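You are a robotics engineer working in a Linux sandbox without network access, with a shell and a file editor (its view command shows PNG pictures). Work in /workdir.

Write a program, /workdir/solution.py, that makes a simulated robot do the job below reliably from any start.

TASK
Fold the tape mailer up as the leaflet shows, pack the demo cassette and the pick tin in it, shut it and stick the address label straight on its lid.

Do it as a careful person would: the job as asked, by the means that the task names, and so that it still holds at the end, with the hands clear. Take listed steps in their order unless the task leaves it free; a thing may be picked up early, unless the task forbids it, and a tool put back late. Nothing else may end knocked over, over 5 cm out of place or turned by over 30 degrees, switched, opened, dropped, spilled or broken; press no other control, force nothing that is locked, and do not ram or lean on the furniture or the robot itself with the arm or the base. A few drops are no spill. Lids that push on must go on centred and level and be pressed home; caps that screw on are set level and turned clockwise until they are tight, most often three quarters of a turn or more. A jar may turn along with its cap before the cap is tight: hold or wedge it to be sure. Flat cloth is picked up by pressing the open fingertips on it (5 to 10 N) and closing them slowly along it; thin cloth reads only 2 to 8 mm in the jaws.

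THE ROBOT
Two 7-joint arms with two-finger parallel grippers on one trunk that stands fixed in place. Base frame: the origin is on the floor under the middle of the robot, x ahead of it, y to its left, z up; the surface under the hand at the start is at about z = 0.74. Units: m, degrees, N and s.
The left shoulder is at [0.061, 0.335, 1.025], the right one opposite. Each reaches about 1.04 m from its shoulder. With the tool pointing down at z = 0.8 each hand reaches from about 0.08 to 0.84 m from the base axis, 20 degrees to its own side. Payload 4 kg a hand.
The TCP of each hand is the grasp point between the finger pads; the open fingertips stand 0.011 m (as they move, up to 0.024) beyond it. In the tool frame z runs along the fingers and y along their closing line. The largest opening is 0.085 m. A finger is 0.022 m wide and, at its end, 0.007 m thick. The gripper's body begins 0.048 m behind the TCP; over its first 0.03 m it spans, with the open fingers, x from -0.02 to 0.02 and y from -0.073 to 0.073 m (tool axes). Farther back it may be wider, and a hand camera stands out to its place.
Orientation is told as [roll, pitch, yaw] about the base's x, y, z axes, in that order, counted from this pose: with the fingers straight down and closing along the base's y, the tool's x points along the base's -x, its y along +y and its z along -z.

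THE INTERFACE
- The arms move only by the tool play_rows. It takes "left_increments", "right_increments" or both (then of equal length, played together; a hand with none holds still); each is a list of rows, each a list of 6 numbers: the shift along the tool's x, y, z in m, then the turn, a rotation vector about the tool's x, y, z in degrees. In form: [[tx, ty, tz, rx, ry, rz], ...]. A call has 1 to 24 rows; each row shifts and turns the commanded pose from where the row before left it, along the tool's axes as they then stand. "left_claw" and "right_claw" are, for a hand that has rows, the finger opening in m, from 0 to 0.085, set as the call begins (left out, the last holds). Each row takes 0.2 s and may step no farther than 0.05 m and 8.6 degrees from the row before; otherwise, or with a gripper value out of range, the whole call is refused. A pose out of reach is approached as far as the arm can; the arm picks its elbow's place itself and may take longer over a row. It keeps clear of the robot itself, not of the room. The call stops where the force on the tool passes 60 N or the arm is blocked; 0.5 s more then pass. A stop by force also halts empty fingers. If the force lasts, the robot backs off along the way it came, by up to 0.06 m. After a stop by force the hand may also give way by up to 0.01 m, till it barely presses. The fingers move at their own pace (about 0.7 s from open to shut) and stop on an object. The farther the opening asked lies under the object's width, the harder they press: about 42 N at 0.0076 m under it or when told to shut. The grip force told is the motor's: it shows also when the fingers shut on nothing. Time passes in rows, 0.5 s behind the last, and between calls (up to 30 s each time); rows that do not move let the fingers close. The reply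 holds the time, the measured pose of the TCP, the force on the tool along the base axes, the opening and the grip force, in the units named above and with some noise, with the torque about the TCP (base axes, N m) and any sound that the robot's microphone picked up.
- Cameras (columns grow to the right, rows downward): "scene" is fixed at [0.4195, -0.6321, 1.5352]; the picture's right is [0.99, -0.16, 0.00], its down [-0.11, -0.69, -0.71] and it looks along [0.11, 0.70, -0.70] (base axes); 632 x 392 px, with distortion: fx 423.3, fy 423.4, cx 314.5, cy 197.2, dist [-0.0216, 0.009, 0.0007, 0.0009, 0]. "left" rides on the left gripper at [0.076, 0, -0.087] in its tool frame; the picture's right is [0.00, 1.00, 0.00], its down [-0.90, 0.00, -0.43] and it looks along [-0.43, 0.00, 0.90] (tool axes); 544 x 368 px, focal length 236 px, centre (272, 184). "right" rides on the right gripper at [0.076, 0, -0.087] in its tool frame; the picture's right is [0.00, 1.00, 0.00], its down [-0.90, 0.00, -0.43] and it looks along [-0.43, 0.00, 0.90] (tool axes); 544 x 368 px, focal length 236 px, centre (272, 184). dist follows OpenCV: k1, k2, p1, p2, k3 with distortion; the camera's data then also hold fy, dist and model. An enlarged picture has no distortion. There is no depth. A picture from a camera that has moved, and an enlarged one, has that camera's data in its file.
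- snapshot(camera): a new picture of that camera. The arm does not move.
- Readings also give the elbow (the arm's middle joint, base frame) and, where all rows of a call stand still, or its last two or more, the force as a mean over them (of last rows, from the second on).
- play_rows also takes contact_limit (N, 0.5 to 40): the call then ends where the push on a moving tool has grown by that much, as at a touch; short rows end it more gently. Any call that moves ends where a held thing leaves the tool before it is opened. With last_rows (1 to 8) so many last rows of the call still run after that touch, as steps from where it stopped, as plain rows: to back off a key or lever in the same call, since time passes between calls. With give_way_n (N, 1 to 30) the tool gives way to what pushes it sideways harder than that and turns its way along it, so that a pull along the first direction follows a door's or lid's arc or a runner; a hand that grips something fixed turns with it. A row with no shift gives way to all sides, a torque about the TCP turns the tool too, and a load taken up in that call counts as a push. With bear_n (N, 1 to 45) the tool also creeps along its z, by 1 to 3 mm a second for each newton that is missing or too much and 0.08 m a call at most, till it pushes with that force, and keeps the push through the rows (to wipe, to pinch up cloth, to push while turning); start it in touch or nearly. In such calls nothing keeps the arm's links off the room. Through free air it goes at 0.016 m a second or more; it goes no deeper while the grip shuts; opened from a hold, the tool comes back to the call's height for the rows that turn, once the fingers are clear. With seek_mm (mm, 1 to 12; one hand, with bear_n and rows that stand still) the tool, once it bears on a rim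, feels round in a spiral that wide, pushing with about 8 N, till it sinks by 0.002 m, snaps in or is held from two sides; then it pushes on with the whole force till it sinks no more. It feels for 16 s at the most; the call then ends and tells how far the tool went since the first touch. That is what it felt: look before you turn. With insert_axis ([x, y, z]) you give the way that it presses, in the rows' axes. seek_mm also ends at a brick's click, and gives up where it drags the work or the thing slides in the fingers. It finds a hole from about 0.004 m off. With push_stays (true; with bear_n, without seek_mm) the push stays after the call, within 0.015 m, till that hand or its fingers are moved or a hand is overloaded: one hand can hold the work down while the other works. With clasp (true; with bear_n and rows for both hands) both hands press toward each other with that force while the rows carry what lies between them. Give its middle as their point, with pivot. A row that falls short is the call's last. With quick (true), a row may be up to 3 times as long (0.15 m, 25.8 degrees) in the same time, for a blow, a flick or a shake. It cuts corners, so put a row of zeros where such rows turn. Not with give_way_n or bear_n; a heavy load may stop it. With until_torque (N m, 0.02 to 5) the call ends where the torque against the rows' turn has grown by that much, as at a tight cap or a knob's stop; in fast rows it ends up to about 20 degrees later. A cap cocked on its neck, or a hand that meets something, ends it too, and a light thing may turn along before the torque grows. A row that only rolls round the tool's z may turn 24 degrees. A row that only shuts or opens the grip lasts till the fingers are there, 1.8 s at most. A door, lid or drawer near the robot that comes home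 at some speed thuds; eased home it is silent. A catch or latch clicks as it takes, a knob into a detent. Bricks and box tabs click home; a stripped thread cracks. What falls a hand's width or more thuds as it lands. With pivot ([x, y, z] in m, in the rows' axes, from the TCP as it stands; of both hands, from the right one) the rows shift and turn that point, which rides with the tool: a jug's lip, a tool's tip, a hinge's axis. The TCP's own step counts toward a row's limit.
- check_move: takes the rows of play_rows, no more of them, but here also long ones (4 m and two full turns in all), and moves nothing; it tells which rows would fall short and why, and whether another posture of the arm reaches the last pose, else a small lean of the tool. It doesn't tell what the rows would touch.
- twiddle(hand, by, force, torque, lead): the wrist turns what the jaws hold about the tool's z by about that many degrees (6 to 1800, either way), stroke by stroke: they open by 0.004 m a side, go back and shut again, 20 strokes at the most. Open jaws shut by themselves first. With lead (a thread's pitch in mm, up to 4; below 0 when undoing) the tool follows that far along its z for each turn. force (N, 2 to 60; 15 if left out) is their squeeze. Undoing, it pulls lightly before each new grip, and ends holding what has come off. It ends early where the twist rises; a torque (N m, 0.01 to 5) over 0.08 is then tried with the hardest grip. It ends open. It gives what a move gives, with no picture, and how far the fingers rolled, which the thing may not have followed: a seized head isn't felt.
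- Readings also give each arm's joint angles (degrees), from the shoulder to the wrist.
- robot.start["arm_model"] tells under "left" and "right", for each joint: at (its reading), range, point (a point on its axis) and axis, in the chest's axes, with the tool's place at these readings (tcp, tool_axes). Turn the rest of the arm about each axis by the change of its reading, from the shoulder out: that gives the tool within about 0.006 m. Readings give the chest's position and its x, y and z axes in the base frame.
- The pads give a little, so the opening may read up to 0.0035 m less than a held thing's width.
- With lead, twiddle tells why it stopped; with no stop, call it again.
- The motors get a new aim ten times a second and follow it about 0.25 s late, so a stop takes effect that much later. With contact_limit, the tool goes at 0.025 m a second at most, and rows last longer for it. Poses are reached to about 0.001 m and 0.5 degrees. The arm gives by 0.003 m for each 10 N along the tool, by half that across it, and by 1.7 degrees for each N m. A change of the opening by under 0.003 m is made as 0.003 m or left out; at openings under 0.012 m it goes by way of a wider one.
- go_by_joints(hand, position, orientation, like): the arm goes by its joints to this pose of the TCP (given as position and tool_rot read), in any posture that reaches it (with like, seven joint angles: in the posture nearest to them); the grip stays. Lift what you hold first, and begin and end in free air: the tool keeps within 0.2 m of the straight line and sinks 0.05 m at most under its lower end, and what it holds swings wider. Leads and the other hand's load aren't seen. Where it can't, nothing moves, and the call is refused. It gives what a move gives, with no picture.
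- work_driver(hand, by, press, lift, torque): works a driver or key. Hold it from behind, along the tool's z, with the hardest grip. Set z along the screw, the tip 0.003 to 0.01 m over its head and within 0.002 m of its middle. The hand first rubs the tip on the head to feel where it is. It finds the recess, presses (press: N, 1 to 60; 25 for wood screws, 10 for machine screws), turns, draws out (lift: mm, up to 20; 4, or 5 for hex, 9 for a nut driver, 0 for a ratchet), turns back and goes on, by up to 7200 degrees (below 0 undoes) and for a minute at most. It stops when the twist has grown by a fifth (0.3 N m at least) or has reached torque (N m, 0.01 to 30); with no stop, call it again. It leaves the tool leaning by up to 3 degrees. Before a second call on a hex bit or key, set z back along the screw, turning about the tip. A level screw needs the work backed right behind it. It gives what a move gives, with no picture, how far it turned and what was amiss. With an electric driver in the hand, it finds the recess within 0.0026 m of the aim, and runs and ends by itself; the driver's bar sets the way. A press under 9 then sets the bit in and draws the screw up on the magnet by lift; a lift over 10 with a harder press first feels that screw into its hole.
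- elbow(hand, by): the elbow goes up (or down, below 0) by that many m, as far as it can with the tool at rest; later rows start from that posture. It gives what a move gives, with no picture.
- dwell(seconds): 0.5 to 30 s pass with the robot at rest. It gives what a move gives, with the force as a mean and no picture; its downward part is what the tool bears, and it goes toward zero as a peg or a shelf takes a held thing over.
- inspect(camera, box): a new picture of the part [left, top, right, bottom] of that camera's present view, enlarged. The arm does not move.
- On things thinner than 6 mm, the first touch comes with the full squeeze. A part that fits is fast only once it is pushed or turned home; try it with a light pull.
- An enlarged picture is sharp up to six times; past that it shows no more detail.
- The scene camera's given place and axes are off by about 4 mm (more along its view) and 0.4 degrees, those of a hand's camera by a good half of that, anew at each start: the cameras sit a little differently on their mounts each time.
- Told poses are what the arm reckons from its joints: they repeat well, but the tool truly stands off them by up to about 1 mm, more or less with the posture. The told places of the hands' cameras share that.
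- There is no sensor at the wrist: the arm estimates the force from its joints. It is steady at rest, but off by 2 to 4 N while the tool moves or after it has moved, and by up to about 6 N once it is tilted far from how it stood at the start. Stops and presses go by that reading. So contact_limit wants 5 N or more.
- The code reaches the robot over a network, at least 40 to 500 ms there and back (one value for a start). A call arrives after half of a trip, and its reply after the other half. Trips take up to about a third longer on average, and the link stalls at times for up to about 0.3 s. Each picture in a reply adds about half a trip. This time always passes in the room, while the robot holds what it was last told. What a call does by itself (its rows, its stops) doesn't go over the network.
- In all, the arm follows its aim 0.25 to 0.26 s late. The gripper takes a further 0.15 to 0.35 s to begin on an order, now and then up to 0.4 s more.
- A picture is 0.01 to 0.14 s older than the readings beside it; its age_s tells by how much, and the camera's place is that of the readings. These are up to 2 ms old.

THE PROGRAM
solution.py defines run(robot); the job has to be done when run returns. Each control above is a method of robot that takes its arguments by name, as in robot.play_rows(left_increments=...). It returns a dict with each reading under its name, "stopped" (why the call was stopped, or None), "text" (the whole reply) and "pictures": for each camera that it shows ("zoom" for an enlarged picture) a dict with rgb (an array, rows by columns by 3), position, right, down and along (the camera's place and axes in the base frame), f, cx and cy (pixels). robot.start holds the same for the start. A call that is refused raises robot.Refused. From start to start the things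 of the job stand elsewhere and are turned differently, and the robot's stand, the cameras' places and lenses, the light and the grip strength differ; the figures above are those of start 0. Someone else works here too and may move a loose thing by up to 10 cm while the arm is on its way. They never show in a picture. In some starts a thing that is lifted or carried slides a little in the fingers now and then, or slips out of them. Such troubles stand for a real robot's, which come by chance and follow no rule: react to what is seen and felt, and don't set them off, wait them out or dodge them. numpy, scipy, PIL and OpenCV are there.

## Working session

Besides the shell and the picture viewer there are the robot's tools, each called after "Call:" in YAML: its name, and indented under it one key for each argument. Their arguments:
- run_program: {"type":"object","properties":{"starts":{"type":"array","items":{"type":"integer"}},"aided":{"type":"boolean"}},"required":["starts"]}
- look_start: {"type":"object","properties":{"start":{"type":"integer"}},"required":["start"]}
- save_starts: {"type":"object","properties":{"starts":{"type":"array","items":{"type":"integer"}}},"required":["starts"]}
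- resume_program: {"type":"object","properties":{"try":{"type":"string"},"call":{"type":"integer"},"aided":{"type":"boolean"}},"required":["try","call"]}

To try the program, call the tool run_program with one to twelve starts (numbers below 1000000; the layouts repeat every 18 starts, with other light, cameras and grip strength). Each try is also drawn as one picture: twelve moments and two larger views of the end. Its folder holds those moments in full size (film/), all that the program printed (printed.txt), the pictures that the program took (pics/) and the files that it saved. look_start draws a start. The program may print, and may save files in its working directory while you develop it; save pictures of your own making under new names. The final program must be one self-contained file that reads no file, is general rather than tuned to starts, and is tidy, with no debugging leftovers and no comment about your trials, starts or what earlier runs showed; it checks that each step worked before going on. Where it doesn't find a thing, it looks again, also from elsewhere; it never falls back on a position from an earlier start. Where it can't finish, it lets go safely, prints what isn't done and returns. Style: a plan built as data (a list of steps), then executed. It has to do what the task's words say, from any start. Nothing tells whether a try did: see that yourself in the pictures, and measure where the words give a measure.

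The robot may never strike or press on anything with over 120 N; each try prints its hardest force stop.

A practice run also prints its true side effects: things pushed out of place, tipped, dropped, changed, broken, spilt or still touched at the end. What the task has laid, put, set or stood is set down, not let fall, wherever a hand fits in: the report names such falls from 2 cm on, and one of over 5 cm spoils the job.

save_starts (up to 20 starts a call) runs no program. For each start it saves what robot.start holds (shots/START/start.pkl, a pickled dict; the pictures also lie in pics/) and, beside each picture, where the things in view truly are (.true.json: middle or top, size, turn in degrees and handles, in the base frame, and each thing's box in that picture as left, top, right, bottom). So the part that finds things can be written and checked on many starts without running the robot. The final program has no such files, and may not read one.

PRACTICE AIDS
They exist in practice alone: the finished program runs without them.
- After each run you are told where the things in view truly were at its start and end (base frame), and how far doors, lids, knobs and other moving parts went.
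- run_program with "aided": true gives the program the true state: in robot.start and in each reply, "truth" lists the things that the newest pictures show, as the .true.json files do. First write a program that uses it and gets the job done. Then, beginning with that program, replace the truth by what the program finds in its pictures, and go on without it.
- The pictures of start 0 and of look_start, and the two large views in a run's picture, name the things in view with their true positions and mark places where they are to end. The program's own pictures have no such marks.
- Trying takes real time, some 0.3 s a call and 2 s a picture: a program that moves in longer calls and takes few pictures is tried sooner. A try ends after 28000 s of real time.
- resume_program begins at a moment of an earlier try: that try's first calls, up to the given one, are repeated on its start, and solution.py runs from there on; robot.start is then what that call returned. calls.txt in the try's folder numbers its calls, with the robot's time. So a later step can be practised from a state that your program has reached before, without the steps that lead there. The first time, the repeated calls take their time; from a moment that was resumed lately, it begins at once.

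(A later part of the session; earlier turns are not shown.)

```bash
cd /workdir/dev; cat st2.py; cat e39.py
```

```text
TIP=np.array([(x,y,z) for x,y,z in[(8,6.5,0),(11,6.5,-4),(11,13,-6.5)]])
def contact(B,point,n,up,cam,gap=0.0,finger=None):
    """fingertip (closed pair, or the one on the 'finger' side) touching the plane through point with normal n"""
    R=frame(-np.asarray(up,float),cam); n=unit(n); m=-n@R
    if finger is None: off=max(TIP@[abs(m[0]),abs(m[1]),m[2]])
    else:
        out=np.sign(R[:,1]@finger)*m[1]
        off=max(TIP@[abs(m[0]),max(out,0),m[2]])
    return tool(B,v3(point)+n*(off+1.25),up,cam,gap,None if finger is None else np.asarray(finger,float))
def on(hinge,u,r,a):
    """point and outer normal of a flap lifted by a"""
    u=v3(u); return v3(hinge)+u*r*cs(a)+Z*r*sn(a),u*sn(a)-Z*cs(a)
FRONT=[0,-1,0]
def back_path(B,h):
    s=SIDE[h]; u=np.array([0,1.,0]); cam=[s,0,0]; g=.04
    return [contact(B,*on((0,49,1.2),u,r,a),tilted(u,t),cam,g,u) for r,a,t in[(190,100,8),(175,110,10),(150,120,14),(120,130,16),(100,138,16),(100,144,16)]]
def ear_pose(B,s,q,a,wall,r=31,z=24,tilt=42,fw=0):
    """q=-1 front ear, +1 back ear"""
    up_w=np.array([0,q*cs(wall),sn(wall)]); inn=np.array([0,-q*sn(wall),cs(wall)]); x=np.array([s,0,0.])
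    p=np.array([s*80,q*49,1.2])+up_w*z+(x*cs(a)+inn*sn(a))*r
    return contact(B,p,x*sn(a)-inn*cs(a),lean(s*tilt,fw),FRONT)
def roll_paths(B,s,g=.045):
    u=np.array([s,0,0.]); f=-u
    C=lambda H,r,a,t:contact(B,*on((s*H[0],0,H[1]),u,r,a),tilted(u,t),FRONT,g,f)
    P=[C((83.5,1.2),103,a,45) for a in(30,45,60,75,90)]+[C((82,56.7),r,a,45) for r,a in[(44,110),(40,130),(36,150),(32,170)]]
    O=lambda z,t,g:tool(B,(s*85,0,z),lean(s*t,-10*(45-t)/45),FRONT,g,u)
    return P,[O(25,45,g),O(21,35,g),O(19,24,g)],O(21,10,.026),O(22,0,.009)
def ang(b,t=''): b.snap('left'); b.snap('right'); b.angles(t)
def back_wall(b):
    h,o='right','left'; B=b.B; u=np.array([0,1.,0]); cam=[-1,0,0]
    F=Flap(B,(0,49),(0,1),198.6,cam); hold=holder(B,o,(168,0),lean(35,0),FRONT)
    hb=holder(B,o,(15,15),lean(35,-10),FRONT)
    b.move(left=tool(B,(100,0,150),lean(35,0),FRONT),right=F.jaw(205,120,8,.04),v=.045,lc=0,rc=.04)
    lift(b,h,F,hb,upto=70); need(b,'back wall',50)
    b.go(h,[F.jaw(130,150,8,.04),F.jaw(185,135,8,.04),F.jaw(190,160,8,.04)]); 
    b.go(o,[hb[1],tool(B,(30,0,40),lean(35,0),FRONT),tool(B,(168,0,40),lean(35,0),FRONT),hold[1]],v=.045);b.go(o,hold[2],v=.006)
    b.go(h,[F.tip(205,160,12)]*4+[F.tip(212,90,18),F.tip(212,40,22)],claw=0)
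    A=lambda r,a:contact(B,*on((0,49,1.2),u,r,a),tilted(u,12),cam) if a>=100 else F.tip(r*cs(a)+7,r*sn(a),np.interp(a,[40,90],[22,12]))
    P=[A(183,a) for a in [13,20,*range(30,120,10)]]+[A(170,120),A(150,126),A(125,132),A(100,136),A(85,139)]
    b.go(h,P); e(b,h,'back')
    b.go(h,[A(60,140),A(46,142)]); press_wall(b,h,lambda a:A(46,a),(0,49,1.2),u,first=150); look(b,'b2',(0,0,60),.2)
    b.go(h,[A(46,150),A(50,135),A(90,132),P[-3],P[-4],P[-5],A(183,100),A(183,80),A(186,68),F.tip(95,190,12),F.tip(100,230,12)]); unhold(b,o,hold,[tool(B,(-100,140,230),lean(-10,0),[-1,-.5,0]),tool(B,(-170,130,230),lean(-20,0),[-1,-1,0])]); look(b,'c',(0,0,60),.2)
def side(b,h,lk=True):
    s=SIDE[h]; B=b.B; u=np.array([s,0,0.]); g=.045; y=-4
    LK=lambda n:look(b,n+str(s),(s*70,0,50),.12) if lk else None
    y=-24; g1=.03; t=10; L=114.5; F=Flap(B,(s*83.5,y),(s,0),L,FRONT)
    b.go(h,[F.jaw(L+7,80,t,g1),F.jaw(L+7,9,t,g1)],claw=g1,v=.045)
    b.go(h,F.jaw(L+7,-.7,t,g1),v=.006); b.go(h,F.jaw(L-6,-.5,t,g1),v=.004); e(b,h,'in')
    shift=float(np.clip(F.across(b,h)-4.2,-3,3))
    J=lambda q,i,dz=1:F.jaw(shift+57+57.5*cs(q)-i,57.5*sn(q)-dz,t,g1)
    b.go(h,[J(q,6) for q in(4,8,14,22,30,38,45)]+[J(52,6,2),J(60,5,5),J(70,3,10),J(80,1,21)]); LK('f')
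    G=lambda r,p:tool(B,(s*(83.5+60*cs(r)+35*cs(p)),y,1.2+60*sn(r)+35*sn(p)),tilted(u,90-p),FRONT)
    b.go(h,[G(1,80)]*3,claw=0); e(b,h,'pinch')
    b.go(h,[G(r,80+r*.3) for r in range(10,81,10)]); e(b,h,'raised'); LK('g')
    P,Q,c,d=roll_paths(B,s)
    up=lambda P,d,dz=0:(P[0]-P[1][:,2]*d+Z*dz,P[1])
    U=lambda x,z,t:tool(B,(s*x,-2,z),tilted(u,t),FRONT,g,-u)
    b.go(h,[G(70,98),G(58,90),G(48,80),up(G(45,75),.04),U(170,115,15),U(168,68,22)],claw=g); LK('h')
    b.go(h,[U(83.5+95*cs(a)+10,95*sn(a),np.interp(a,[45,90],[22,42])) for a in(54,66,78,90,100)]); LK('i')
    b.go(h,P[6:]); e(b,h,'over'); LK('j')
    b.go(h,Q); e(b,h,'down'); LK('k')
    b.go(h,[c,c],claw=.026); e(b,h,'26'); LK('l')
def nudge(b,h):
    s=SIDE[h]; B=b.B
    T=lambda x,y,z,fw=0:tool(B,(s*x,y,z),lean(s*42,fw),FRONT)
    b.go(h,[T(120,-20,90),T(110,-95,80),T(62,-95,42),T(62,-58,42),T(62,-95,44),T(110,-95,80)],claw=0); look(b,'nf',(s*70,0,50),.12)
    b.go(h,[T(150,0,100,-10),T(150,115,90,-10),T(95,115,85,-10),T(95,57,92,-5),T(95,95,95,-10),T(150,95,95,-10),T(170,0,100)]); look(b,'nb',(s*70,0,50),.12)
def carry(b,h,p1):
    s=SIDE[h]; B=locate(b); w=b.truth['tape mailer front wall']['now']
    G=lambda B,z,y=-49: tool(B,(24,y,z),Z,[s,0,0],.0)
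    y=-49-35*cs(w)
    b.go(h,[G(B,110,y-25),G(B,70,y-25),G(B,66,y-3),G(B,26,y+2)],claw=.035,v=.04); b.go(h,[G(B,26)]*3,claw=0); e(b,h,'pinch')
    m=b.truth['tape mailer']; p0=np.array([*m['centre'][:2],m['yaw']])
    b.go(h,[G(Box(q[:2],q[2]),26.5) for q in np.linspace(p0,p1,5)[1:]],w=8,v=.02)
    B=Box(p1[:2],p1[2]); b.go(h,[G(B,26,-52)]*3,claw=.03); b.go(h,[G(B,66,-54),G(B,70,-75),G(B,100,-75)]); return locate(b)

def up(P,d,dz=0): return P[0]-P[1][:,2]*d+Z*dz,P[1]
def ears(b,h):
    s=SIDE[h]; B=b.B
    for q in(-1,1):
        fw=-10 if q>0 else 0
        E=lambda a,w,**k:ear_pose(B,s,q,a,w,fw=fw,**k)
        a0=E(-48,84,r=34)
        b.go(h,[up(a0,.09,.02),up(a0,.05),a0],claw=0,v=.04)
        P=[E(a,w,z=z) for a,w,z in zip((-22,0,20,40,60,80,100,120,135,146),(86,88,90,90,90,88,86,84,82,81),(26,26,26,26,26,25,22,18,14,11))]
        b.go(h,P); b.read(b.r.dwell(seconds=4)); e(b,h,'ear'); look(b,'e%d%d'%(s,q),(s*70,0,30),.1)
        b.go(h,[P[7],P[5],E(60,84),up(E(60,84),.06),up(E(60,84),.09,.02)])

def need(b,part,lo,hi=999):
    b.snap('scene'); t=b.fresh.get('tape mailer '+part); b.angles('need')
    if t and not lo<=t['now']<=hi: raise Exception(part)

def bear(b,h,hold,n=25):
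    b.go(h,[hold[0],(hold[1][0]-Z*.004,hold[1][1])],v=.04,claw=0)
    R=b.cmd[h][1]
    r=b.read(b.r.play_rows(**{h+'_increments':[[0]*6]*8},bear_n=n,insert_axis=[float(a) for a in R.T@-Z],push_stays=True)); b.sync(h); e(b,h,'bear'); print([l[:150] for l in r['text'].split('\n') if not l.startswith(('time','left','right','chest'))])
def press_wall(b,h,A,hinge,u,target=147,first=156):
    a=first; B=b.B
    for i in range(4):
        b.go(h,A(a),v=.01); b.read(b.r.dwell(seconds=1))
        p=b.pose(h)[0]; q=np.arange(120,175,.25); n=[B.R@on(hinge,u,1,x)[1] for x in q]
        now=q[np.argmin([abs((A(x)[0]-p)@m) for x,m in zip(q,n)])]; print('press',a,now,b.last[h+'_force'])
        if i<3: a=min(a+1.3*(target-now),172)
def ears(b,h):
    s=SIDE[h]; B=b.B
    for q in(-1,1):
        E=lambda a,w,r=31,z=13:ear_pose(B,s,q,a,w,r=r,z=z,fw=-8*(q>0),tilt=48 if q>0 else 42)
        a0=E(-30,86,36)
        b.go(h,[up(a0,.06,.05),up(a0,.05),a0],claw=0,v=.04)
        P=[E(a,w,r) for a,w,r in zip((-10,10,30,50,70,90,110,130,143),(87,90,90,90,89,88,86,84,82),(36,35,33,31,31,31,31,31,31))]
        b.go(h,P); b.read(b.r.dwell(seconds=3)); e(b,h,'ear'); look(b,'e%d%d'%(s,q),(s*70,0,30),.1)
        b.go(h,[P[6],P[5],E(60,84),up(E(60,84),.05),up(E(60,84),.06,.05)])
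def back_wall(b,h='right',first=True):
    o=OTHER[h]; s=SIDE[h]; B=b.B; cam=[s,0,0]; g=.04; t=8; L=143.6
    F=Flap(B,(0,104),(0,1),L,cam); hold=holder(B,o,(-15*s,-22),lean(-35*s,-10),FRONT)
    b.move(**{o:[tool(B,(-100*s,-22,150),lean(-35*s,-10),FRONT),hold[0]],h:[F.jaw(L+7,120,t,g),F.jaw(L+7,9,t,g)],o[0]+'c':0,h[0]+'c':g},v=.045)
    bear(b,o,hold); B=locate(b); F=Flap(B,(0,104),(0,1),L,cam)
    b.go(h,F.jaw(L+7,-.7,t,g),v=.006); b.go(h,F.jaw(L-4.5,-.7,t,g),v=.004); e(b,h,'in')
    shift=float(np.clip(F.across(b,h)-3,-3,3))
    J=lambda q,i,dz=1:F.jaw(shift+L*cs(q)-i,L*sn(q)-dz,t,g)
    b.go(h,[J(q,4.5+min(q,20)/10) for q in(2,4,7,10,14,20,28,36,45)]+[J(52,6,3),J(60,6,6),J(70,4,12),J(80,2,22)]); look(b,'f',(0,80,70),.15)
    G=lambda a,z=0,dy=0:tool(B,(0,49+55*cs(a)+dy,84+55*sn(a)+z),Z,cam)
    b.go(h,[G(0,36,-3)]*4,claw=.014); b.go(h,G(0),v=.02); e(b,h,'deep'); b.claw(h,0); e(b,h,'pinch'); look(b,'g',(0,80,70),.15)
    B=locate(b)
    b.go(h,[G(a,-np.interp(a,[0,60],[0,4]),-np.interp(a,[0,70],[0,14])) for a in range(10,91,10)]); e(b,h,'90'); look(b,'h',(0,50,70),.15)
    b.go(h,[G(a,-4,-14) for a in(100,110,120,130)]+[G(138,-5,-12),G(146,-8,-9)]); e(b,h,'146'); b.read(b.r.dwell(seconds=4)); e(b,h,'146'); look(b,'i',(0,20,70),.15)
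    b.go(h,[G(a,-4,-6) for a in(138,125,110,100)]+[G(90,-4,-2)]); b.claw(h,.05); b.go(h,G(90,80,8)); look(b,'j',(0,50,70),.15); e(b,o)
    return hold

def bear(b,h,hold,n=25):
    b.go(h,[hold[0],hold[1]],v=.04,claw=0); b.go(h,hold[2],v=.008); e(b,h,'bear'); b.keep={h:hold[2]}
def flip(b,h,F,g=.03,t=9,i=5):
    L=F.L
    b.go(h,[F.jaw(L+7,60,t,g),F.jaw(L+7,9,t,g)],claw=g,v=.045)
    b.go(h,F.jaw(L+7,-.7,t,g),v=.006); b.go(h,F.jaw(L-i,-.5,t,g),v=.004); e(b,h,'in')
    shift=float(np.clip(F.across(b,h)-i+1.8,-3,3))
    J=lambda q,i,dz=1:F.jaw(shift+L*cs(q)-i,L*sn(q)-dz,t,g)
    b.go(h,[J(q,i) for q in(4,8,14,22,30,38,45)]+[J(52,i,2),J(60,i-1,5),J(70,3,10),J(80,1,21)])
def back_wall(b,h='right'):
    o=OTHER[h]; s=SIDE[h]; B=b.B; cam=[s,0,0]; u=np.array([0,1.,0]); x=15*s
    hold=holder(B,o,(-40*s,140),lean(-35*s,-10),FRONT); F=Flap(B,(x,199),(0,1),48.6,cam)
    b.move(**{o:[tool(B,(-100*s,20,150),lean(-35*s,-10),FRONT),hold[0]],h:[F.jaw(-60,150,9,.03),F.jaw(55,100,9,.03)],o[0]+'c':0,h[0]+'c':.03},v=.045)
    bear(b,o,hold); B=locate(b); flip(b,h,Flap(B,(x,199),(0,1),48.6,cam)); look(b,'f',(0,150,30),.12)
    G=lambda a,p,r=150:tool(B,(x,49+r*cs(a)+25*cs(p),1.2+r*sn(a)+25*sn(p)),tilted(u,90-p),cam)
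    b.go(h,G(0,80)); b.claw(h,0); e(b,h,'pinch')
    h2=holder(B,o,(-115*s,-24),lean(-45*s,0),FRONT)
    b.go(o,[hold[1],up(hold[1],0,.03),up(h2[1],0,.03)],v=.045); b.go(o,h2[1]); b.go(o,h2[2],v=.008); b.keep={o:h2[2]}; e(b,o,'hold'); B=locate(b)
    b.go(h,[G(a,80+max(0,a-60)*.5,150.5) for a in(4,8,14,22,30,40,50,60,70,80,90,100,110,120)]); e(b,h,'120'); look(b,'g',(0,30,70),.17)
    b.go(h,[G(a,80+max(0,a-60)*.5) for a in(105,90,75,65)]); b.go(h,[G(65,82)]*2+[up(G(65,82),.05)],claw=.04)
    F=Flap(B,(0,49),(0,1),198.6,cam); A=lambda r,a:contact(B,*on((0,49,1.2),u,r,a),tilted(u,12),cam) if a>=100 else F.tip(r*cs(a)+12,r*sn(a),np.interp(a,[50,90],[18,12]))
    b.go(h,[F.tip(140,205,15),F.tip(140,205,15),F.tip(135,150,18),F.tip(125,108,18)],claw=0); look(b,'h',(0,50,70),.17); B=b.B
    P=[A(138,a) for a in(55,66,78,90,100,110,118)]+[A(120,124),A(95,128),A(70,130),A(46,132),A(46,142),A(46,152)]
    b.go(h,P); e(b,h,'back'); b.read(b.r.dwell(seconds=4)); look(b,'i',(0,20,70),.15)
    b.go(h,P[-2:3:-1]+[A(138,90),F.tip(45,140,12),F.tip(55,230,12)]); look(b,'j',(0,50,70),.15); e(b,o)
    return h2
def flip(b,h,F,g=.03,t=10,i=7):
    L=F.L
    b.go(h,[F.jaw(L+7,60,t,g),F.jaw(L+7,9,t,g)],claw=g,v=.045)
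    b.go(h,F.jaw(L+7,-.5,t,g),v=.006); b.go(h,F.jaw(L-5,-.5,t,g),v=.004); e(b,h,'in')
    shift=float(np.clip(F.across(b,h)-3.4,-3,3))
    J=lambda q,i,dz=1:F.jaw(shift+L*cs(q)-i,L*sn(q)-dz,t,g)
    b.go(h,[J(q,i) for q in(2,6,10,15,22)]+[J(30,i-1),J(38,i-1),J(45,5),J(52,5,2),J(60,4,5),J(70,3,10),J(80,1,21)])
def back_wall(b,h='right'):
    o=OTHER[h]; s=SIDE[h]; B=b.B; cam=[s,0,0]; u=np.array([0,1.,0]); x=0
    x=12*s; hold=holder(B,o,(-24*s,168),lean(-40*s,-12),FRONT); F=Flap(B,(x,199),(0,1),48.6,cam)
    b.move(**{o:[tool(B,(-100*s,20,150),lean(-35*s,-10),FRONT),hold[0]],h:[F.jaw(-60,150,9,.03),F.jaw(55,100,9,.03)],o[0]+'c':0,h[0]+'c':.03},v=.045)
    bear(b,o,hold); B=locate(b); flip(b,h,Flap(B,(x,199),(0,1),48.6,cam)); look(b,'f',(0,150,30),.12)
    G=lambda a,p,r=150:tool(B,(x,49+r*cs(a)+25*cs(p),1.2+r*sn(a)+25*sn(p)),tilted(u,90-p),cam)
    b.go(h,G(0,80)); b.claw(h,0); e(b,h,'pinch')
    if b.last[h+'_finger_gap']<.001: raise Exception('no tuck')
    h2=holder(B,o,(-115*s,-24),lean(-45*s,0),FRONT)
    b.go(o,[hold[1],up(hold[1],0,.03),up(h2[1],0,.03)],v=.045); b.go(o,h2[1]); b.go(o,h2[2],v=.008); b.keep={o:h2[2]}; e(b,o,'hold'); B=locate(b)
    b.go(h,[G(a,80+max(0,a-60)*.3,150.5) for a in(4,8,14,22,30,40,50,60,70,80,90)]); e(b,h,'90'); look(b,'g',(0,30,70),.17)
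    b.go(h,[G(a,80+max(0,a-60)*.3) for a in(75,60)]); b.go(h,[G(60,82)]*2+[up(G(60,82),.05)],claw=.04)
    F=Flap(B,(0,49),(0,1),198.6,cam); A=lambda r,a:contact(B,*on((0,49,1.2),u,r,a),tilted(u,12),cam) if a>=100 else F.tip(r*cs(a)+12,r*sn(a),np.interp(a,[50,90],[18,12]))
    b.go(h,[F.tip(170,205,15),F.tip(170,205,15),F.tip(160,150,18),F.tip(135,98,18)],claw=0); look(b,'h',(0,50,70),.17); B=b.B
    P=[A(138,a) for a in(50,64,78,90,100,110,118)]+[A(120,124),A(95,128),A(70,130),A(46,132),A(46,142),A(46,152)]
    b.go(h,P); e(b,h,'back'); b.read(b.r.dwell(seconds=4)); look(b,'i',(0,20,70),.15)
    b.go(h,P[-2:3:-1]+[A(138,90),F.tip(45,140,12),F.tip(55,230,12)]); look(b,'j',(0,50,70),.15); e(b,o)
    return h2
def flip(b,h,F,g=.03,t=10,i=7,L=None):
    L=L or F.L; H=F.L-L
    b.go(h,[F.jaw(H+L+7,60,t,g),F.jaw(H+L+7,9,t,g)],claw=g,v=.045)
    b.go(h,F.jaw(H+L+7,-.5,t,g),v=.006); b.go(h,F.jaw(H+L-5,-.5,t,g),v=.004); e(b,h,'in')
    H+=float(np.clip(F.across(b,h)-3.4,-3,3))
    J=lambda q,i:F.jaw(H+(L-i)*cs(q),(L-i)*sn(q)+np.interp(q,[0,20],[-.5,1.5]),t,g)
    b.go(h,[J(q,i) for q in(2,6,10,15,21)]+[J(28,i-1),J(35,i-2),J(43,i-3)]); e(b,h,'43'); ang(b,'43')
    K=lambda q,d:F.jaw(H+L*cs(q)-d*sn(t),1.2+L*sn(q)-d*cs(t),t,g)
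    b.go(h,[F.jaw(H+L*cs(43)+6,L*sn(43)+3,t,g),F.jaw(H+L+8,L*sn(43),t,g),F.jaw(H+L+8,4,t,g)]); ang(b,'rest')
    b.go(h,[K(q,d) for q,d in((16,10),(26,9),(36,8),(46,8),(55,8),(64,10),(72,15),(82,24))]); e(b,h,'82')
def back_over(b,h='right'):
    o=OTHER[h]; s=SIDE[h]; B=locate(b); cam=[s,0,0]; u=np.array([0,1.,0])
    F=Flap(B,(0,49),(0,1),198.6,cam); A=lambda r,a:contact(B,*on((0,49,1.2),u,r,a),tilted(u,12),cam) if a>=100 else F.tip(r*cs(a)+12,r*sn(a),np.interp(a,[50,90],[18,12]))
    b.go(h,[F.tip(150,205,12),F.tip(195,150,14),F.tip(185,70,18),F.tip(155,50,20)],claw=0,v=.04)
    P=[A(138,a) for a in(28,40,52,64,78,90,100,110,118)]+[A(120,124),A(95,128),A(70,130),A(46,132),A(46,142),A(46,152)]
    b.go(h,P); e(b,h,'back'); b.read(b.r.dwell(seconds=4)); look(b,'i',(0,20,70),.15)
    b.go(h,P[-2:5:-1]+[A(138,90),F.tip(45,140,12),F.tip(55,230,12)]); look(b,'j',(0,50,70),.15); e(b,o)
def click(b,h,hold,lk=True):
    o=OTHER[h]; s=SIDE[h]; B=b.B
    LK=lambda n:look(b,n+str(s),(s*70,0,40),.1) if lk else None
    T=lambda x,y,z,t:tool(B,(s*x,y,z),lean(s*3,-t),FRONT)
    R=lambda x,z:touch(B,(s*x,13,z),Z,lean(-s*48,-13),FRONT)
    b.go(h,[T(73,-4,28,12),T(73,-19,37,31)],claw=.028); b.go(h,[T(75,-19,37,31)]*2,claw=.019); e(b,h,'14'); LK('m')
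    b.go(o,[hold[1],R(-10,50),R(40,76),R(87.5,74),R(87.5,66)],v=.04); b.keep={}
    b.go(o,R(87.5,51),v=.004); e(b,o,'press'); LK('n')
    b.go(h,[T(78,-19,37,31)]*2,claw=.013); e(b,h,'13'); LK('n2'); b.go(h,[T(80,-19,37,31)]*3,claw=.005); e(b,h,'squeezed'); LK('o')
    b.go(o,R(87.5,44),v=.004); e(b,o,'press'); LK('p')
    b.claw(h,.02); e(b,h,'opened'); LK('q')
    b.go(o,[R(87.5,72),R(20,80)]); LK('r')
def click(b,h,hold,lk=True):
    o=OTHER[h]; s=SIDE[h]; B=b.B
    LK=lambda n:look(b,n+str(s),(s*70,0,40),.1) if lk else None
    T=lambda x,y,z,t:tool(B,(s*x,y,z),lean(0,-t),FRONT)
    R=lambda x,z:touch(B,(s*x,13,z),Z,lean(-s*48,-13),FRONT)
    b.go(h,[T(72,-4,28,12),T(71,-19,37,31)],claw=.028); b.go(h,[T(74,-19,37,31)]*2,claw=.019); e(b,h,'19')
    b.go(o,[hold[1],R(-10,50),R(40,76),R(86.5,74),R(86.5,66)],v=.04); b.keep={}
    b.go(o,R(86.5,51),v=.004); e(b,o,'press')
    b.go(h,[T(78.5,-19,37,31)]*3,claw=.005); e(b,h,'squeezed'); LK('n')
    b.go(o,R(86,43),v=.004); e(b,o,'press')
    for i in range(3):
        b.go(h,[T(77,-19,37,31)]*3,claw=.014); e(b,h,'14'); LK('o%d'%i)
        b.go(h,[T(79,-19,37,31)]*3,claw=.005); e(b,h,'squeezed'); e(b,o); LK('p%d'%i)
        if b.truth['tape mailer right wall top']['now']>85: break
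    b.go(h,[T(78,-19,37,31)]*3,claw=.025); e(b,h,'opened'); LK('q')
    b.go(o,[R(86,72),R(20,80)]); LK('r')
def click(b,h,hold,lk=True):
    o=OTHER[h]; s=SIDE[h]; B=b.B; b.heard=False
    LK=lambda n:look(b,n+str(s),(s*70,0,40),.1) if lk else None
    T=lambda x,y,z,t:tool(B,(s*x,y,z),lean(0,-t),FRONT)
    def R(x,z):
        p,Q=touch(B,(s*x,13,z),Z,lean(-s*48,-13),FRONT); d=SH[o]-p; d[2]=0
        return p+unit(d)*.00035*max(0,59-z),Q
    b.go(h,[T(72,-4,28,12),T(71,-19,37,31)],claw=.028); b.go(h,[T(74,-19,37,31)]*2,claw=.019); e(b,h,'19')
    b.go(o,[hold[1],R(-10,50),R(40,76),R(86.5,74),R(86.5,66)],v=.04); b.keep={}
    for i,x in enumerate((86.5,84.5,83,85.5)):
        b.go(o,[R(x,65),R(x,55),R(x,44)],v=.005); e(b,o,'press'); LK('n%d'%i)
        if b.heard: break
        b.go(h,[T(78.5,-19,37,31)]*3,claw=.005); e(b,h,'squeezed'); LK('o%d'%i)
        if b.heard: break
        b.go(h,[T(77,-19,37,31)]*3,claw=.014); e(b,h,'14'); LK('p%d'%i)
        if b.heard: break
        b.go(h,[T(78.5,-19,37,31)]*3,claw=.005); e(b,h,'squeezed'); LK('q%d'%i)
        if b.heard: break
        b.go(o,R(x,65),v=.01); b.go(h,[T(77,-19,37,31)]*3,claw=.013)
    b.go(o,[R(86,72),R(20,70),up(R(20,70),.06)]); b.go(h,[T(79,-19,37,31)]*2+[up(T(79,-19,37,31),.07)],claw=.025); LK('r')
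    if not b.heard: raise Exception('no click')
def run(robot):
    b=Bot(robot); h='left'; o='right'; s=1; b.B=B=Box((.419,.029),90)
    hold=holder(B,'right',(-20,-8),lean(-38,-10),FRONT); b.cmd[o]=hold[2]
    click(b,h,hold); B=locate(b); b.st(q=1)
    h,o=o,h; s=-1
    hold=holder(B,o,(20,-8),lean(38,-10),FRONT)
    b.move(right=[tool(B,(-100,-30,130),lean(-42,-10),FRONT),tool(B,(-160,-70,110),lean(-42,0),FRONT)],left=[tool(B,(100,-30,130),lean(25,-20),FRONT),hold[0]],rc=0,lc=0,v=.045); bear(b,o,hold); B=locate(b)
    ears(b,h); B=locate(b); side(b,h,False); need(b,'left outer wall',80); click(b,h,hold); look(b,'z',r=.2)
```

```bash
cd /workdir/dev; cat hd.py; cat col.py; cat c3.py; cat feas.py | head -80; cat e14.py; cat e38.py; cat last.sh mont.py
```

```text
import os; os.chdir('/tmp')
exec(open('/workdir/dev/xlib.py').read().replace('def print','def _p')); exec(open('/workdir/dev/st.py').read()); exec(open('/workdir/dev/st2.py').read()); exec(open('/workdir/dev/col.py').read())
import numpy as np
from scipy.spatial import cKDTree
from scipy.spatial.transform import Rotation as Rot
import cv2
def _tipz(g): return float(np.interp(g,[0,20,40,60,75,85],[24,23.5,21.8,18.5,14.5,11]))
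def _box(x0,x1,y0,y1,z0,z1,s=4):
    ax=[np.linspace(a,b,max(2,int(abs(b-a)/s)+2)) for a,b in((x0,x1),(y0,y1),(z0,z1))]
    G=np.stack(np.meshgrid(*ax,indexing='ij'),-1); m=np.ones(G.shape[:3],bool); m[1:-1,1:-1,1:-1]=0
    return G[m]
_c={}
def hand(g):
    g=round(g)
    if g in _c: return _c[g]
    t=_tipz(g); F=[];P=[]
    for s in(1,-1):
        F+=[_box(-11,11,s*g/2,s*(g/2+6.5),t-37.5,t,2.5),_box(-11,11,s*g/2,s*(g/2+13),t-40,t-6.5,2.5)]
        yo=61+12*g/85; zo=-64+10*g/85
        for k in np.linspace(0,1,14):
            y=(g/2+13)*(1-k)+yo*k; z=(t-40)*(1-k)+zo*k; w=14 if z>-35 else 19.5
            P.append(_box(-w,w,s*(y-22),s*y,z-2,z+1))
        P.append(_box(-19.5,19.5,0,s*yo,zo-8,zo))
    P+=[_box(-19.5,19.5,-41,41,-103,-48),_box(62,97,-21,21,-116,-84),_box(30,62,-15,15,-121,-105),_box(-52,-30,-20,20,-121,-84),_box(30,77,-46,46,-166,-140)]
    a=np.linspace(0,6.283,50)
    P+=[np.c_[r*np.cos(a),r*np.sin(a),np.full(50,z)] for z in np.arange(-95,-350,-6) for r in[37.5 if z>-130 else 46]]
    _c[g]=(np.vstack(F),np.vstack(P)); return _c[g]
def _poly(v,s=2.5):
    v=np.array(v,float); lo,hi=v.min(0),v.max(0)
    G=np.stack(np.meshgrid(np.arange(lo[0],hi[0]+.1,s),np.arange(lo[1],hi[1]+.1,s)),-1).reshape(-1,2)
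    G=G[[cv2.pointPolygonTest(v.astype('f4'),tuple(map(float,p)),False)>=0 for p in G]]
    E=np.vstack([np.linspace(a,b,int(np.linalg.norm(b-a)/s)+2) for a,b in zip(v,np.roll(v,-1,0))])
    G=np.vstack([G,E]); return np.c_[G,np.full(len(G),1.2)]
def _sym(h): return h+[(-x,y) for x,y in h[::-1]]
PAN={'base':(None,None,None,_poly(_sym([(83.5,-49),(83.5,49)]))),
 'front':('base',(0,-49),(0,-1),_poly(_sym([(80.5,-104.5),(80.5,-49)]))),
 'back':('base',(0,49),(0,1),_poly(_sym([(80.5,49),(80.5,104)]))),
 'lid':('back',(0,104),(0,1),_poly(_sym([(72.5,104),(72.5,199)]))),
 'tuck':('lid',(0,199),(0,1),_poly(_sym([(67.5,199),(67.5,228),(66,236),(62,242),(56,246),(48,247.6)])))}
for s,n in((1,'+'),(-1,'-')):
    m=lambda v,q=1:_poly([(s*x,q*y) for x,y in v])
    ear=[(80,52),(121,52),(125,56.5),(125,86),(100,101),(80,102)]
    PAN['fear'+n]=('front',(s*80,0),(s,0),m(ear,-1)); PAN['bear'+n]=('back',(s*80,0),(s,0),m(ear))
    PAN['out'+n]=('base',(s*83.5,0),(s,0),m([(83.5,49),(139,50.5),(139,-50.5),(83.5,-49)]))
    PAN['top'+n]=('out'+n,(s*139,0),(s,0),m([(139,46.5),(145.2,46.5),(145.2,-46.5),(139,-46.5)]))
    PAN['in'+n]=('top'+n,(s*145.2,0),(s,0),m([(145.2,46.5),(198,43.5),(198,10),(201,8),(201,-8),(198,-10),(198,-43.5),(145.2,-46.5)]))
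    PAN['wing'+n]=('lid',(s*72.5,0),(s,0),m([(72.5,106.5),(80,108),(86,111),(92,115),(100,123),(109,134),(118,147),(118,176),(72.5,192)]))
def place(n,P,A):
    while PAN[n][0]:
        par,h,u,_=PAN[n]; h=np.array([*h,1.2]); ax=np.cross([*u,0],[0,0,1])
        P=Rot.from_rotvec(ax*np.radians(A.get(n,0))).apply(P-h)+h; n=par
    return P
def cloud(A): return {n:place(n,PAN[n][3],A) for n in PAN}
def hpts(B,pose,g):
    p,R=pose; R=B.R.T@R; p=B.R.T@(p-B.o)*1000
    return [q@R.T+p for q in hand(g*1000)]
def clear(B,pose,g,A,lim=12):
    F,P=hpts(B,pose,g); out={}
    tf,tp=cKDTree(F),cKDTree(P)
    for n,c in cloud(A).items():
        a,b=tf.query(c)[0].min()-1.2,tp.query(c)[0].min()-1.2
        if a<lim: out['f:'+n]=int(round(a))
        if b<lim: out['H:'+n]=int(round(b))
    if P[:,2].min()<lim: out['H:table']=int(P[:,2].min())
    if F[:,2].min()<lim: out['f:table']=int(F[:,2].min())
    return out
def hh(B,p1,g1,p2,g2): return int(cKDTree(np.vstack(hpts(B,p1,g1))).query(np.vstack(hpts(B,p2,g2))[::2])[0].min())
def reach(h,pose): return round(float(np.linalg.norm(pose[0]-pose[1][:,2]*.309-np.array([.061,.335*(1 if h=='left' else -1),1.025]))),3)
def draw(B,items,fn='/tmp/a.png',views=((0,2),(1,2),(0,1)),k=1.0):
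    rows=[]
    for hands,A in items:
        row=[]
        for i,j in views:
            im=np.full((300,460,3),255,'u1'); c=np.vstack(list(cloud(A).values()))
            for P,col in [(np.vstack(hpts(B,p,g)),[(200,80,0),(0,150,0)][q]) for q,(p,g) in enumerate(hands)]+[(c,(0,90,200))]:
                u=(230+k*P[:,i]).astype(int); v=((280 if j==2 else 170)-k*P[:,j]).astype(int); m=(u>=0)&(u<460)&(v>=0)&(v<300); im[v[m],u[m]]=col
            row.append(im)
        rows.append(np.hstack(row))
    cv2.imwrite(fn,np.vstack(rows))
exec(open('/workdir/dev/hd.py').read())
B=Box((.42,.03),90)
A={'front':88,'back':88,'lid':0,'tuck':23,'fear+':90,'bear+':90,'out+':90,'top+':80,'in+':100}
hold=holder(B,'left',(20,-8),lean(38,-10),FRONT); print([clear(B,p,0,A,14) for p in hold[:2]],reach('left',hold[2]))
hold=holder(B,'left',(10,-8),lean(36,-10),FRONT); print([clear(B,p,0,A,14) for p in hold[:2]],reach('left',hold[2]))
R=lambda x,z:touch(B,(x,13,z),Z,lean(-48,-13),FRONT)
print([clear(B,p,0,A,14) for p in (R(86,55),R(86,72),R(20,70),up(R(20,70),.06),R(-10,50),R(40,76))])
for q in(-1,1): print([reach('right',ear_pose(B,-1,q,a,88,r=31,z=13,fw=-8*(q>0),tilt=48 if q>0 else 42)) for a in(-30,30,90,143)])
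import json,numpy as np,cv2,sys
from scipy import ndimage as ni
half=[(0,-104.5),(80,-104.5),(100,-101),(125,-86),(125,-50.5),(139,-50.5),(139,-46.5),(198,-43.5),(201,0),(198,43.5),(139,46.5),(139,50.5),(125,50.5),(125,86),(100,101),(100,123),(118,147),(118,176),(72.5,199),(67.5,228),(62,242),(48,247.6),(0,247.6)]
OUT=np.array(half+[(-x,y) for x,y in half[::-1]])/1000
pts=np.vstack([np.linspace(a,b,max(2,int(np.linalg.norm(b-a)/.01)+1)) for a,b in zip(OUT[:-1],OUT[1:])])
leaf=[(.766,.314,.84,-.1),(.91,.167,.796,-.24),(.814,.43,.853,.014),(.82,.23,.736,-.2),(.685,.21,.787,-.2),(.775,.305,.817,-.115),(.907,.326,.862,-.11),(.718,.365,.814,-.04),(.98,.155,.9,-.24),(.76,.224,.9,-.17),(.862,.43,1,.03),(.877,.25,.85,-.19),(.784,.155,.71,-.27),(.94,.31,.916,-.12),(.754,.19,.84,-.226),(.865,.185,.838,-.235),(.82,.34,.838,-.085),(.87,.28,.937,-.136)]
edge=[.29,.35,.29,.295,.26,.305,.4,.3,.45,.305,.45,.4,.245,.4,.335,.35,.3,.405]
def R2(a): a=np.radians(a); return np.array([[np.cos(a),-np.sin(a)],[np.sin(a),np.cos(a)]])
feed={0:(.55,-.27,-115),2:(.56,-.23,-88),5:(.59,-.24,-123),10:(.68,-.17,-75),15:(.54,-.36,-88),16:(.55,-.26,-120),17:(.61,-.3,-115)}
def layout(i):
    th={}
    for c in ['scene','left','right']:
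        for t in json.load(open(f'../shots/{i}/pics/000_{c}.true.json'))['things']: th[t['name']]=t
    if 'label feeder' in th: f=(*th['label feeder']['centre'][:2],th['label feeder']['yaw'])
    elif 'address label' in th: l=th['address label']; f=(*(l['centre'][:2]+R2(l['yaw'])@[0,.055]),l['yaw'])
    else: f=feed[i]
    if 'order board' in th: b=(*th['order board']['centre'][:2],th['order board']['yaw'])
    else: b=(.756,.313,46)
    return (*th['tape mailer']['centre'][:2],th['tape mailer']['yaw']),b,f
if __name__=='__main__':
  for i in range(18):
    m,b,f=layout(i); s=.002
    M=np.zeros((700,700),'u1'); px=lambda p:np.round((np.array(p)-[-.1,-.7])/s).astype('i4')[...,::-1]
    for o,(w,h) in((b,(.07,.075)),(f,(.06,.059))):
        cv2.fillPoly(M,[px(np.array([(w,h),(-w,h),(-w,-h),(w,-h)])@R2(o[2]).T+o[:2])],1)
    l=leaf[i]; cv2.fillPoly(M,[px([l[:2],l[2:],(1.2,l[3]),(1.2,l[1])])],1)
    D=ni.distance_transform_edt(1-M)*s
    xs=np.arange(.36,.72,.005); ys=np.arange(-.25,.33,.005); As=np.arange(0,360,3)
    C=np.zeros((len(As),len(xs),len(ys))); O=C.copy()
    for k,a in enumerate(As):
        q=pts@R2(a).T
        I=np.round((xs[:,None]+q[:,0]+.1)/s).astype(int); J=np.round((ys[:,None]+q[:,1]+.7)/s).astype(int)
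        C[k]=D[I[:,None,:],J[None,:,:]].min(2); O[k]=(edge[i]-(xs+q[:,0].min()))[:,None]
    st=(int(round(m[2]%360/3))%120,int(round((m[0]-.36)/.005)),int(round((m[1]+.25)/.005)))
    res=[]
    for tgt in(90,270):
      for ov in(.03,.08,.15):
        best=0
        for mg in(.004,.008,.012,.016,.02,.03):
            ok=(C>=mg)&((O<=ov)|(np.abs(As-tgt)<=12)[:,None,None])&(xs>edge[i]+.05)[None,:,None]
            ok[st[0],st[1]-3:st[1]+4,st[2]-3:st[2]+4]=True
            L,_=ni.label(np.concatenate([ok,ok,ok])); lab=L[st[0]+120,st[1],st[2]]
            g=(L==lab).reshape(3,120,len(xs),len(ys)).any(0)[tgt//3-4:tgt//3+5][:,(xs>.47)&(xs<.58)]
            if g.any(): best=mg
        res.append(int(best*1000))
    print(i,'start clr %.0f'%(C[st]*1000),res,'final clr',[int(C[t//3-4:t//3+5][:,(xs>max(.47,edge[i]+.06))&(xs<.58)].max()*1000) for t in(90,270)])
def run(robot):
    b=Bot(robot); B=locate(b); h='left'; o='right'; s=SIDE[h]
    side=B.R.T@[0,-s,0]
    F=Flap(B,(s*0+24,-49),(0,-1),55.5,[-s,0,0])
    d=unit(np.array([0,1,0])+1.5*side); hold=holder(B,o,(20,32),tilted(d,35),[0,1,0] if 0 else np.cross(Z,d)*s)
    lift(b,h,F,hold); look(b,'a',(0,-40,20),.12)
    back=overfold(b,h,F,145); look(b,'b',(0,-40,20),.12)
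    b.go(h,back); look(b,'c',(0,-40,20),.12)
    B=locate(b)
    def G(B,z): return tool(B,(24,-49-5,z),Z,[-s,0,0],.0)
    def G2(B,z): return tool(B,(24,-49,z),Z,[-s,0,0],.0)
    b.go(h,[G(B,75),G(B,75),G(B,75),G(B,24)],claw=.045,v=.02)
    b.go(h,[G2(B,24)]*3,claw=0); e(b,h,'pinch')
    b.go(o,[hold[1],hold[0],upright([.45,-.3,.95],0)],v=.045)
    m=b.truth['tape mailer']; p0=np.array([*m['centre'][:2],m['yaw']]); p1=np.array([.53,.04,90])
    b.go(h,[G2(Box(q[:2],q[2]),24.5) for q in np.linspace(p0,p1,9)[1:]],w=8,v=.02); e(b,h,'carried'); b.st(q=1)
    b.go(h,[G2(Box(p1[:2],90),24)]*3,claw=.04); b.go(h,G2(Box(p1[:2],90),100)); B=locate(b); look(b,'d',r=.25)
def run(robot):
    b=Bot(robot); h='left'; o='right'; s=1; b.B=B=Box((.419,.029),90)
    hold=holder(B,'right',(-20,-8),lean(-38,-10),FRONT); b.cmd[o]=hold[2]
    click(b,h,hold)
    b.claw(h,.03); b.go(h,up(b.cmd[h],.07)); look(b,'s',(0,0,40),.12)
#!/bin/bash
cut -c1-260 $(ls -td /workdir/runs/*|head -1)/log.txt
import sys,glob,os
from PIL import Image,ImageDraw
d=sorted(glob.glob('/workdir/runs/*'),key=os.path.getmtime)[-1] if sys.argv[1]=='-' else sys.argv[1]
cols=int(sys.argv[2]); W=int(sys.argv[3]); fs=[]
for a in sys.argv[4:]: fs+=sorted(glob.glob(d+'/'+a+'.png'))
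H=int(W*0.65); M=Image.new('RGB',(W*cols,H*((len(fs)+cols-1)//cols)))
for i,f in enumerate(fs):
    im=Image.open(f).convert('RGB'); k=min(W/im.width,H/im.height); im=im.resize((int(im.width*k),int(im.height*k)),Image.LANCZOS)
    ImageDraw.Draw(im).text((3,3),os.path.basename(f)[:-4],fill=(255,255,0)); M.paste(im,(i%cols*W,i//cols*H))
if fs: M.save('/tmp/a.png'); print(d,len(fs))
```

```bash
cd /workdir; ls runs | tail -5; cat runs/056_start9/log.txt | cut -c1-220 | tail -60; ls runs/056_start9; tail -30 runs/056_start9/calls.txt | cut -c1-160
```

```text
052_start9
053_start9
054_start9
055_start9
056_start9
   19 left err [ 0.  -0.4 -0.6] F [-2.6  0.7 -1. ] gap 21.6 t=214 
   press right err [1.7 0.2 8.1] F [-3.2  0.8 18.9] gap 0.0 t=218 
   squeezed left err [ 0.4 -0.1 -0.8] F [-2.8 -1.3 -0.4] gap 15.3 t=219 
n1 back=81 front=82 -backear=-7 -frontear=-7 +backear=90 +frontear=90 +inner=128 +outer=90 +walltop=38 tuckflap=23 [0.421, 0.03, 0.743] 91.0
   press right err [ 0.3  0.1 13.1] F [-8.7  1.7 27.9] gap 0.0 t=221 
   14 left err [ 2.8 -0.3 -1.1] F [ 4.5 -0.9 -1.2] gap 14.8 t=222 
o01 back=82 front=82 +backear=89 +frontear=89 +inner=93 +outer=89 +walltop=77 tuckflap=23 [0.42, 0.03, 0.743] 91.0
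   squeezed left err [ 2.3 -0.1 -0.6] F [ 4.3 -0.1 -0.1] gap 10.4 t=224 
    right err [-0.1 -0.1 11.8] F [-7.4  1.5 26.8] gap 0.0 t=224 
p01 back=82 front=82 +backear=89 +frontear=89 +inner=109 +outer=90 +walltop=71 tuckflap=23 [0.42, 0.03, 0.743] 91.0
   14 left err [ 3.1 -0.4 -0.8] F [ 4.7 -1.5 -1. ] gap 14.8 t=227 
o11 back=82 front=82 +backear=89 +frontear=89 +inner=101 +outer=90 +walltop=78 tuckflap=23 [0.42, 0.03, 0.744] 90.0
   squeezed left err [ 3.2 -0.3 -0.7] F [ 4.3 -1.3  0.2] gap 9.9 t=228 
    right err [ 0.2 -0.6 11.2] F [-7.   1.7 24.6] gap 0.0 t=228 
p11 back=82 front=82 +backear=89 +frontear=89 +inner=102 +outer=90 +walltop=78 tuckflap=23 [0.42, 0.03, 0.743] 90.0
   14 left err [ 3.1 -0.4 -1. ] F [ 3.7 -1.4 -0.1] gap 14.4 t=230 
o21 back=82 front=82 +backear=89 +frontear=89 +inner=100 +outer=90 +walltop=79 tuckflap=23 [0.42, 0.03, 0.743] 90.0
   squeezed left err [ 3.  -0.3 -0.7] F [ 5.3 -2.7 -1.2] gap 9.7 t=232 
    right err [ 0.3 -0.3 11.3] F [-7.1  2.  25.4] gap 0.0 t=232 
p21 back=82 front=82 +backear=89 +frontear=89 +inner=101 +outer=90 +walltop=79 tuckflap=23 [0.42, 0.03, 0.742] 90.0
TEXT heard: click
   opened left err [ 0.6  0.4 -0.5] F [-0.5 -0.9 -0.6] gap 24.8 t=234 
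q1 back=88 front=88 +backear=89 +frontear=89 +inner=98 +outer=90 +walltop=81 tuckflap=23 [0.42, 0.03, 0.746] 90.0
r1 back=88 front=88 +backear=89 +frontear=89 +inner=99 +outer=90 +walltop=80 tuckflap=21 [0.42, 0.029, 0.743] 90.0
s back=88 front=88 +backear=89 +frontear=89 +inner=99 +outer=90 +walltop=80 tuckflap=21 [0.419, 0.029, 0.743] 89.0
calls.txt
film
film.png
log.txt
n1.png
o01.png
o11.png
o21.png
p01.png
p11.png
p21.png
pics
printed.txt
q1.png
r1.png
s.png
solution.py
130 207.2 s play_rows
131 208.5 s play_rows
132 209.8 s play_rows
133 210.1 s snapshot
134 211.9 s play_rows
135 213.6 s play_rows
136 215.9 s play_rows
137 217.5 s play_rows
138 218.8 s play_rows
139 219.0 s inspect
140 221.1 s play_rows
141 222.4 s play_rows
142 222.6 s inspect
143 224.2 s play_rows
144 224.4 s inspect
145 226.6 s play_rows
146 226.8 s inspect
147 228.3 s play_rows
148 228.5 s inspect
149 230.2 s play_rows
150 230.4 s inspect
151 231.9 s play_rows
152 232.2 s inspect
153 233.7 s play_rows
154 233.9 s inspect
155 235.8 s play_rows
156 236.0 s inspect
157 237.5 s play_rows
158 238.8 s play_rows
159 239.0 s inspect
```

```bash
cd /workdir/dev; python3 mont.py /workdir/runs/056_start9 3 500 n1 o01 p01 q1 r1 s
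```

```text
/workdir/runs/056_start9 6
```

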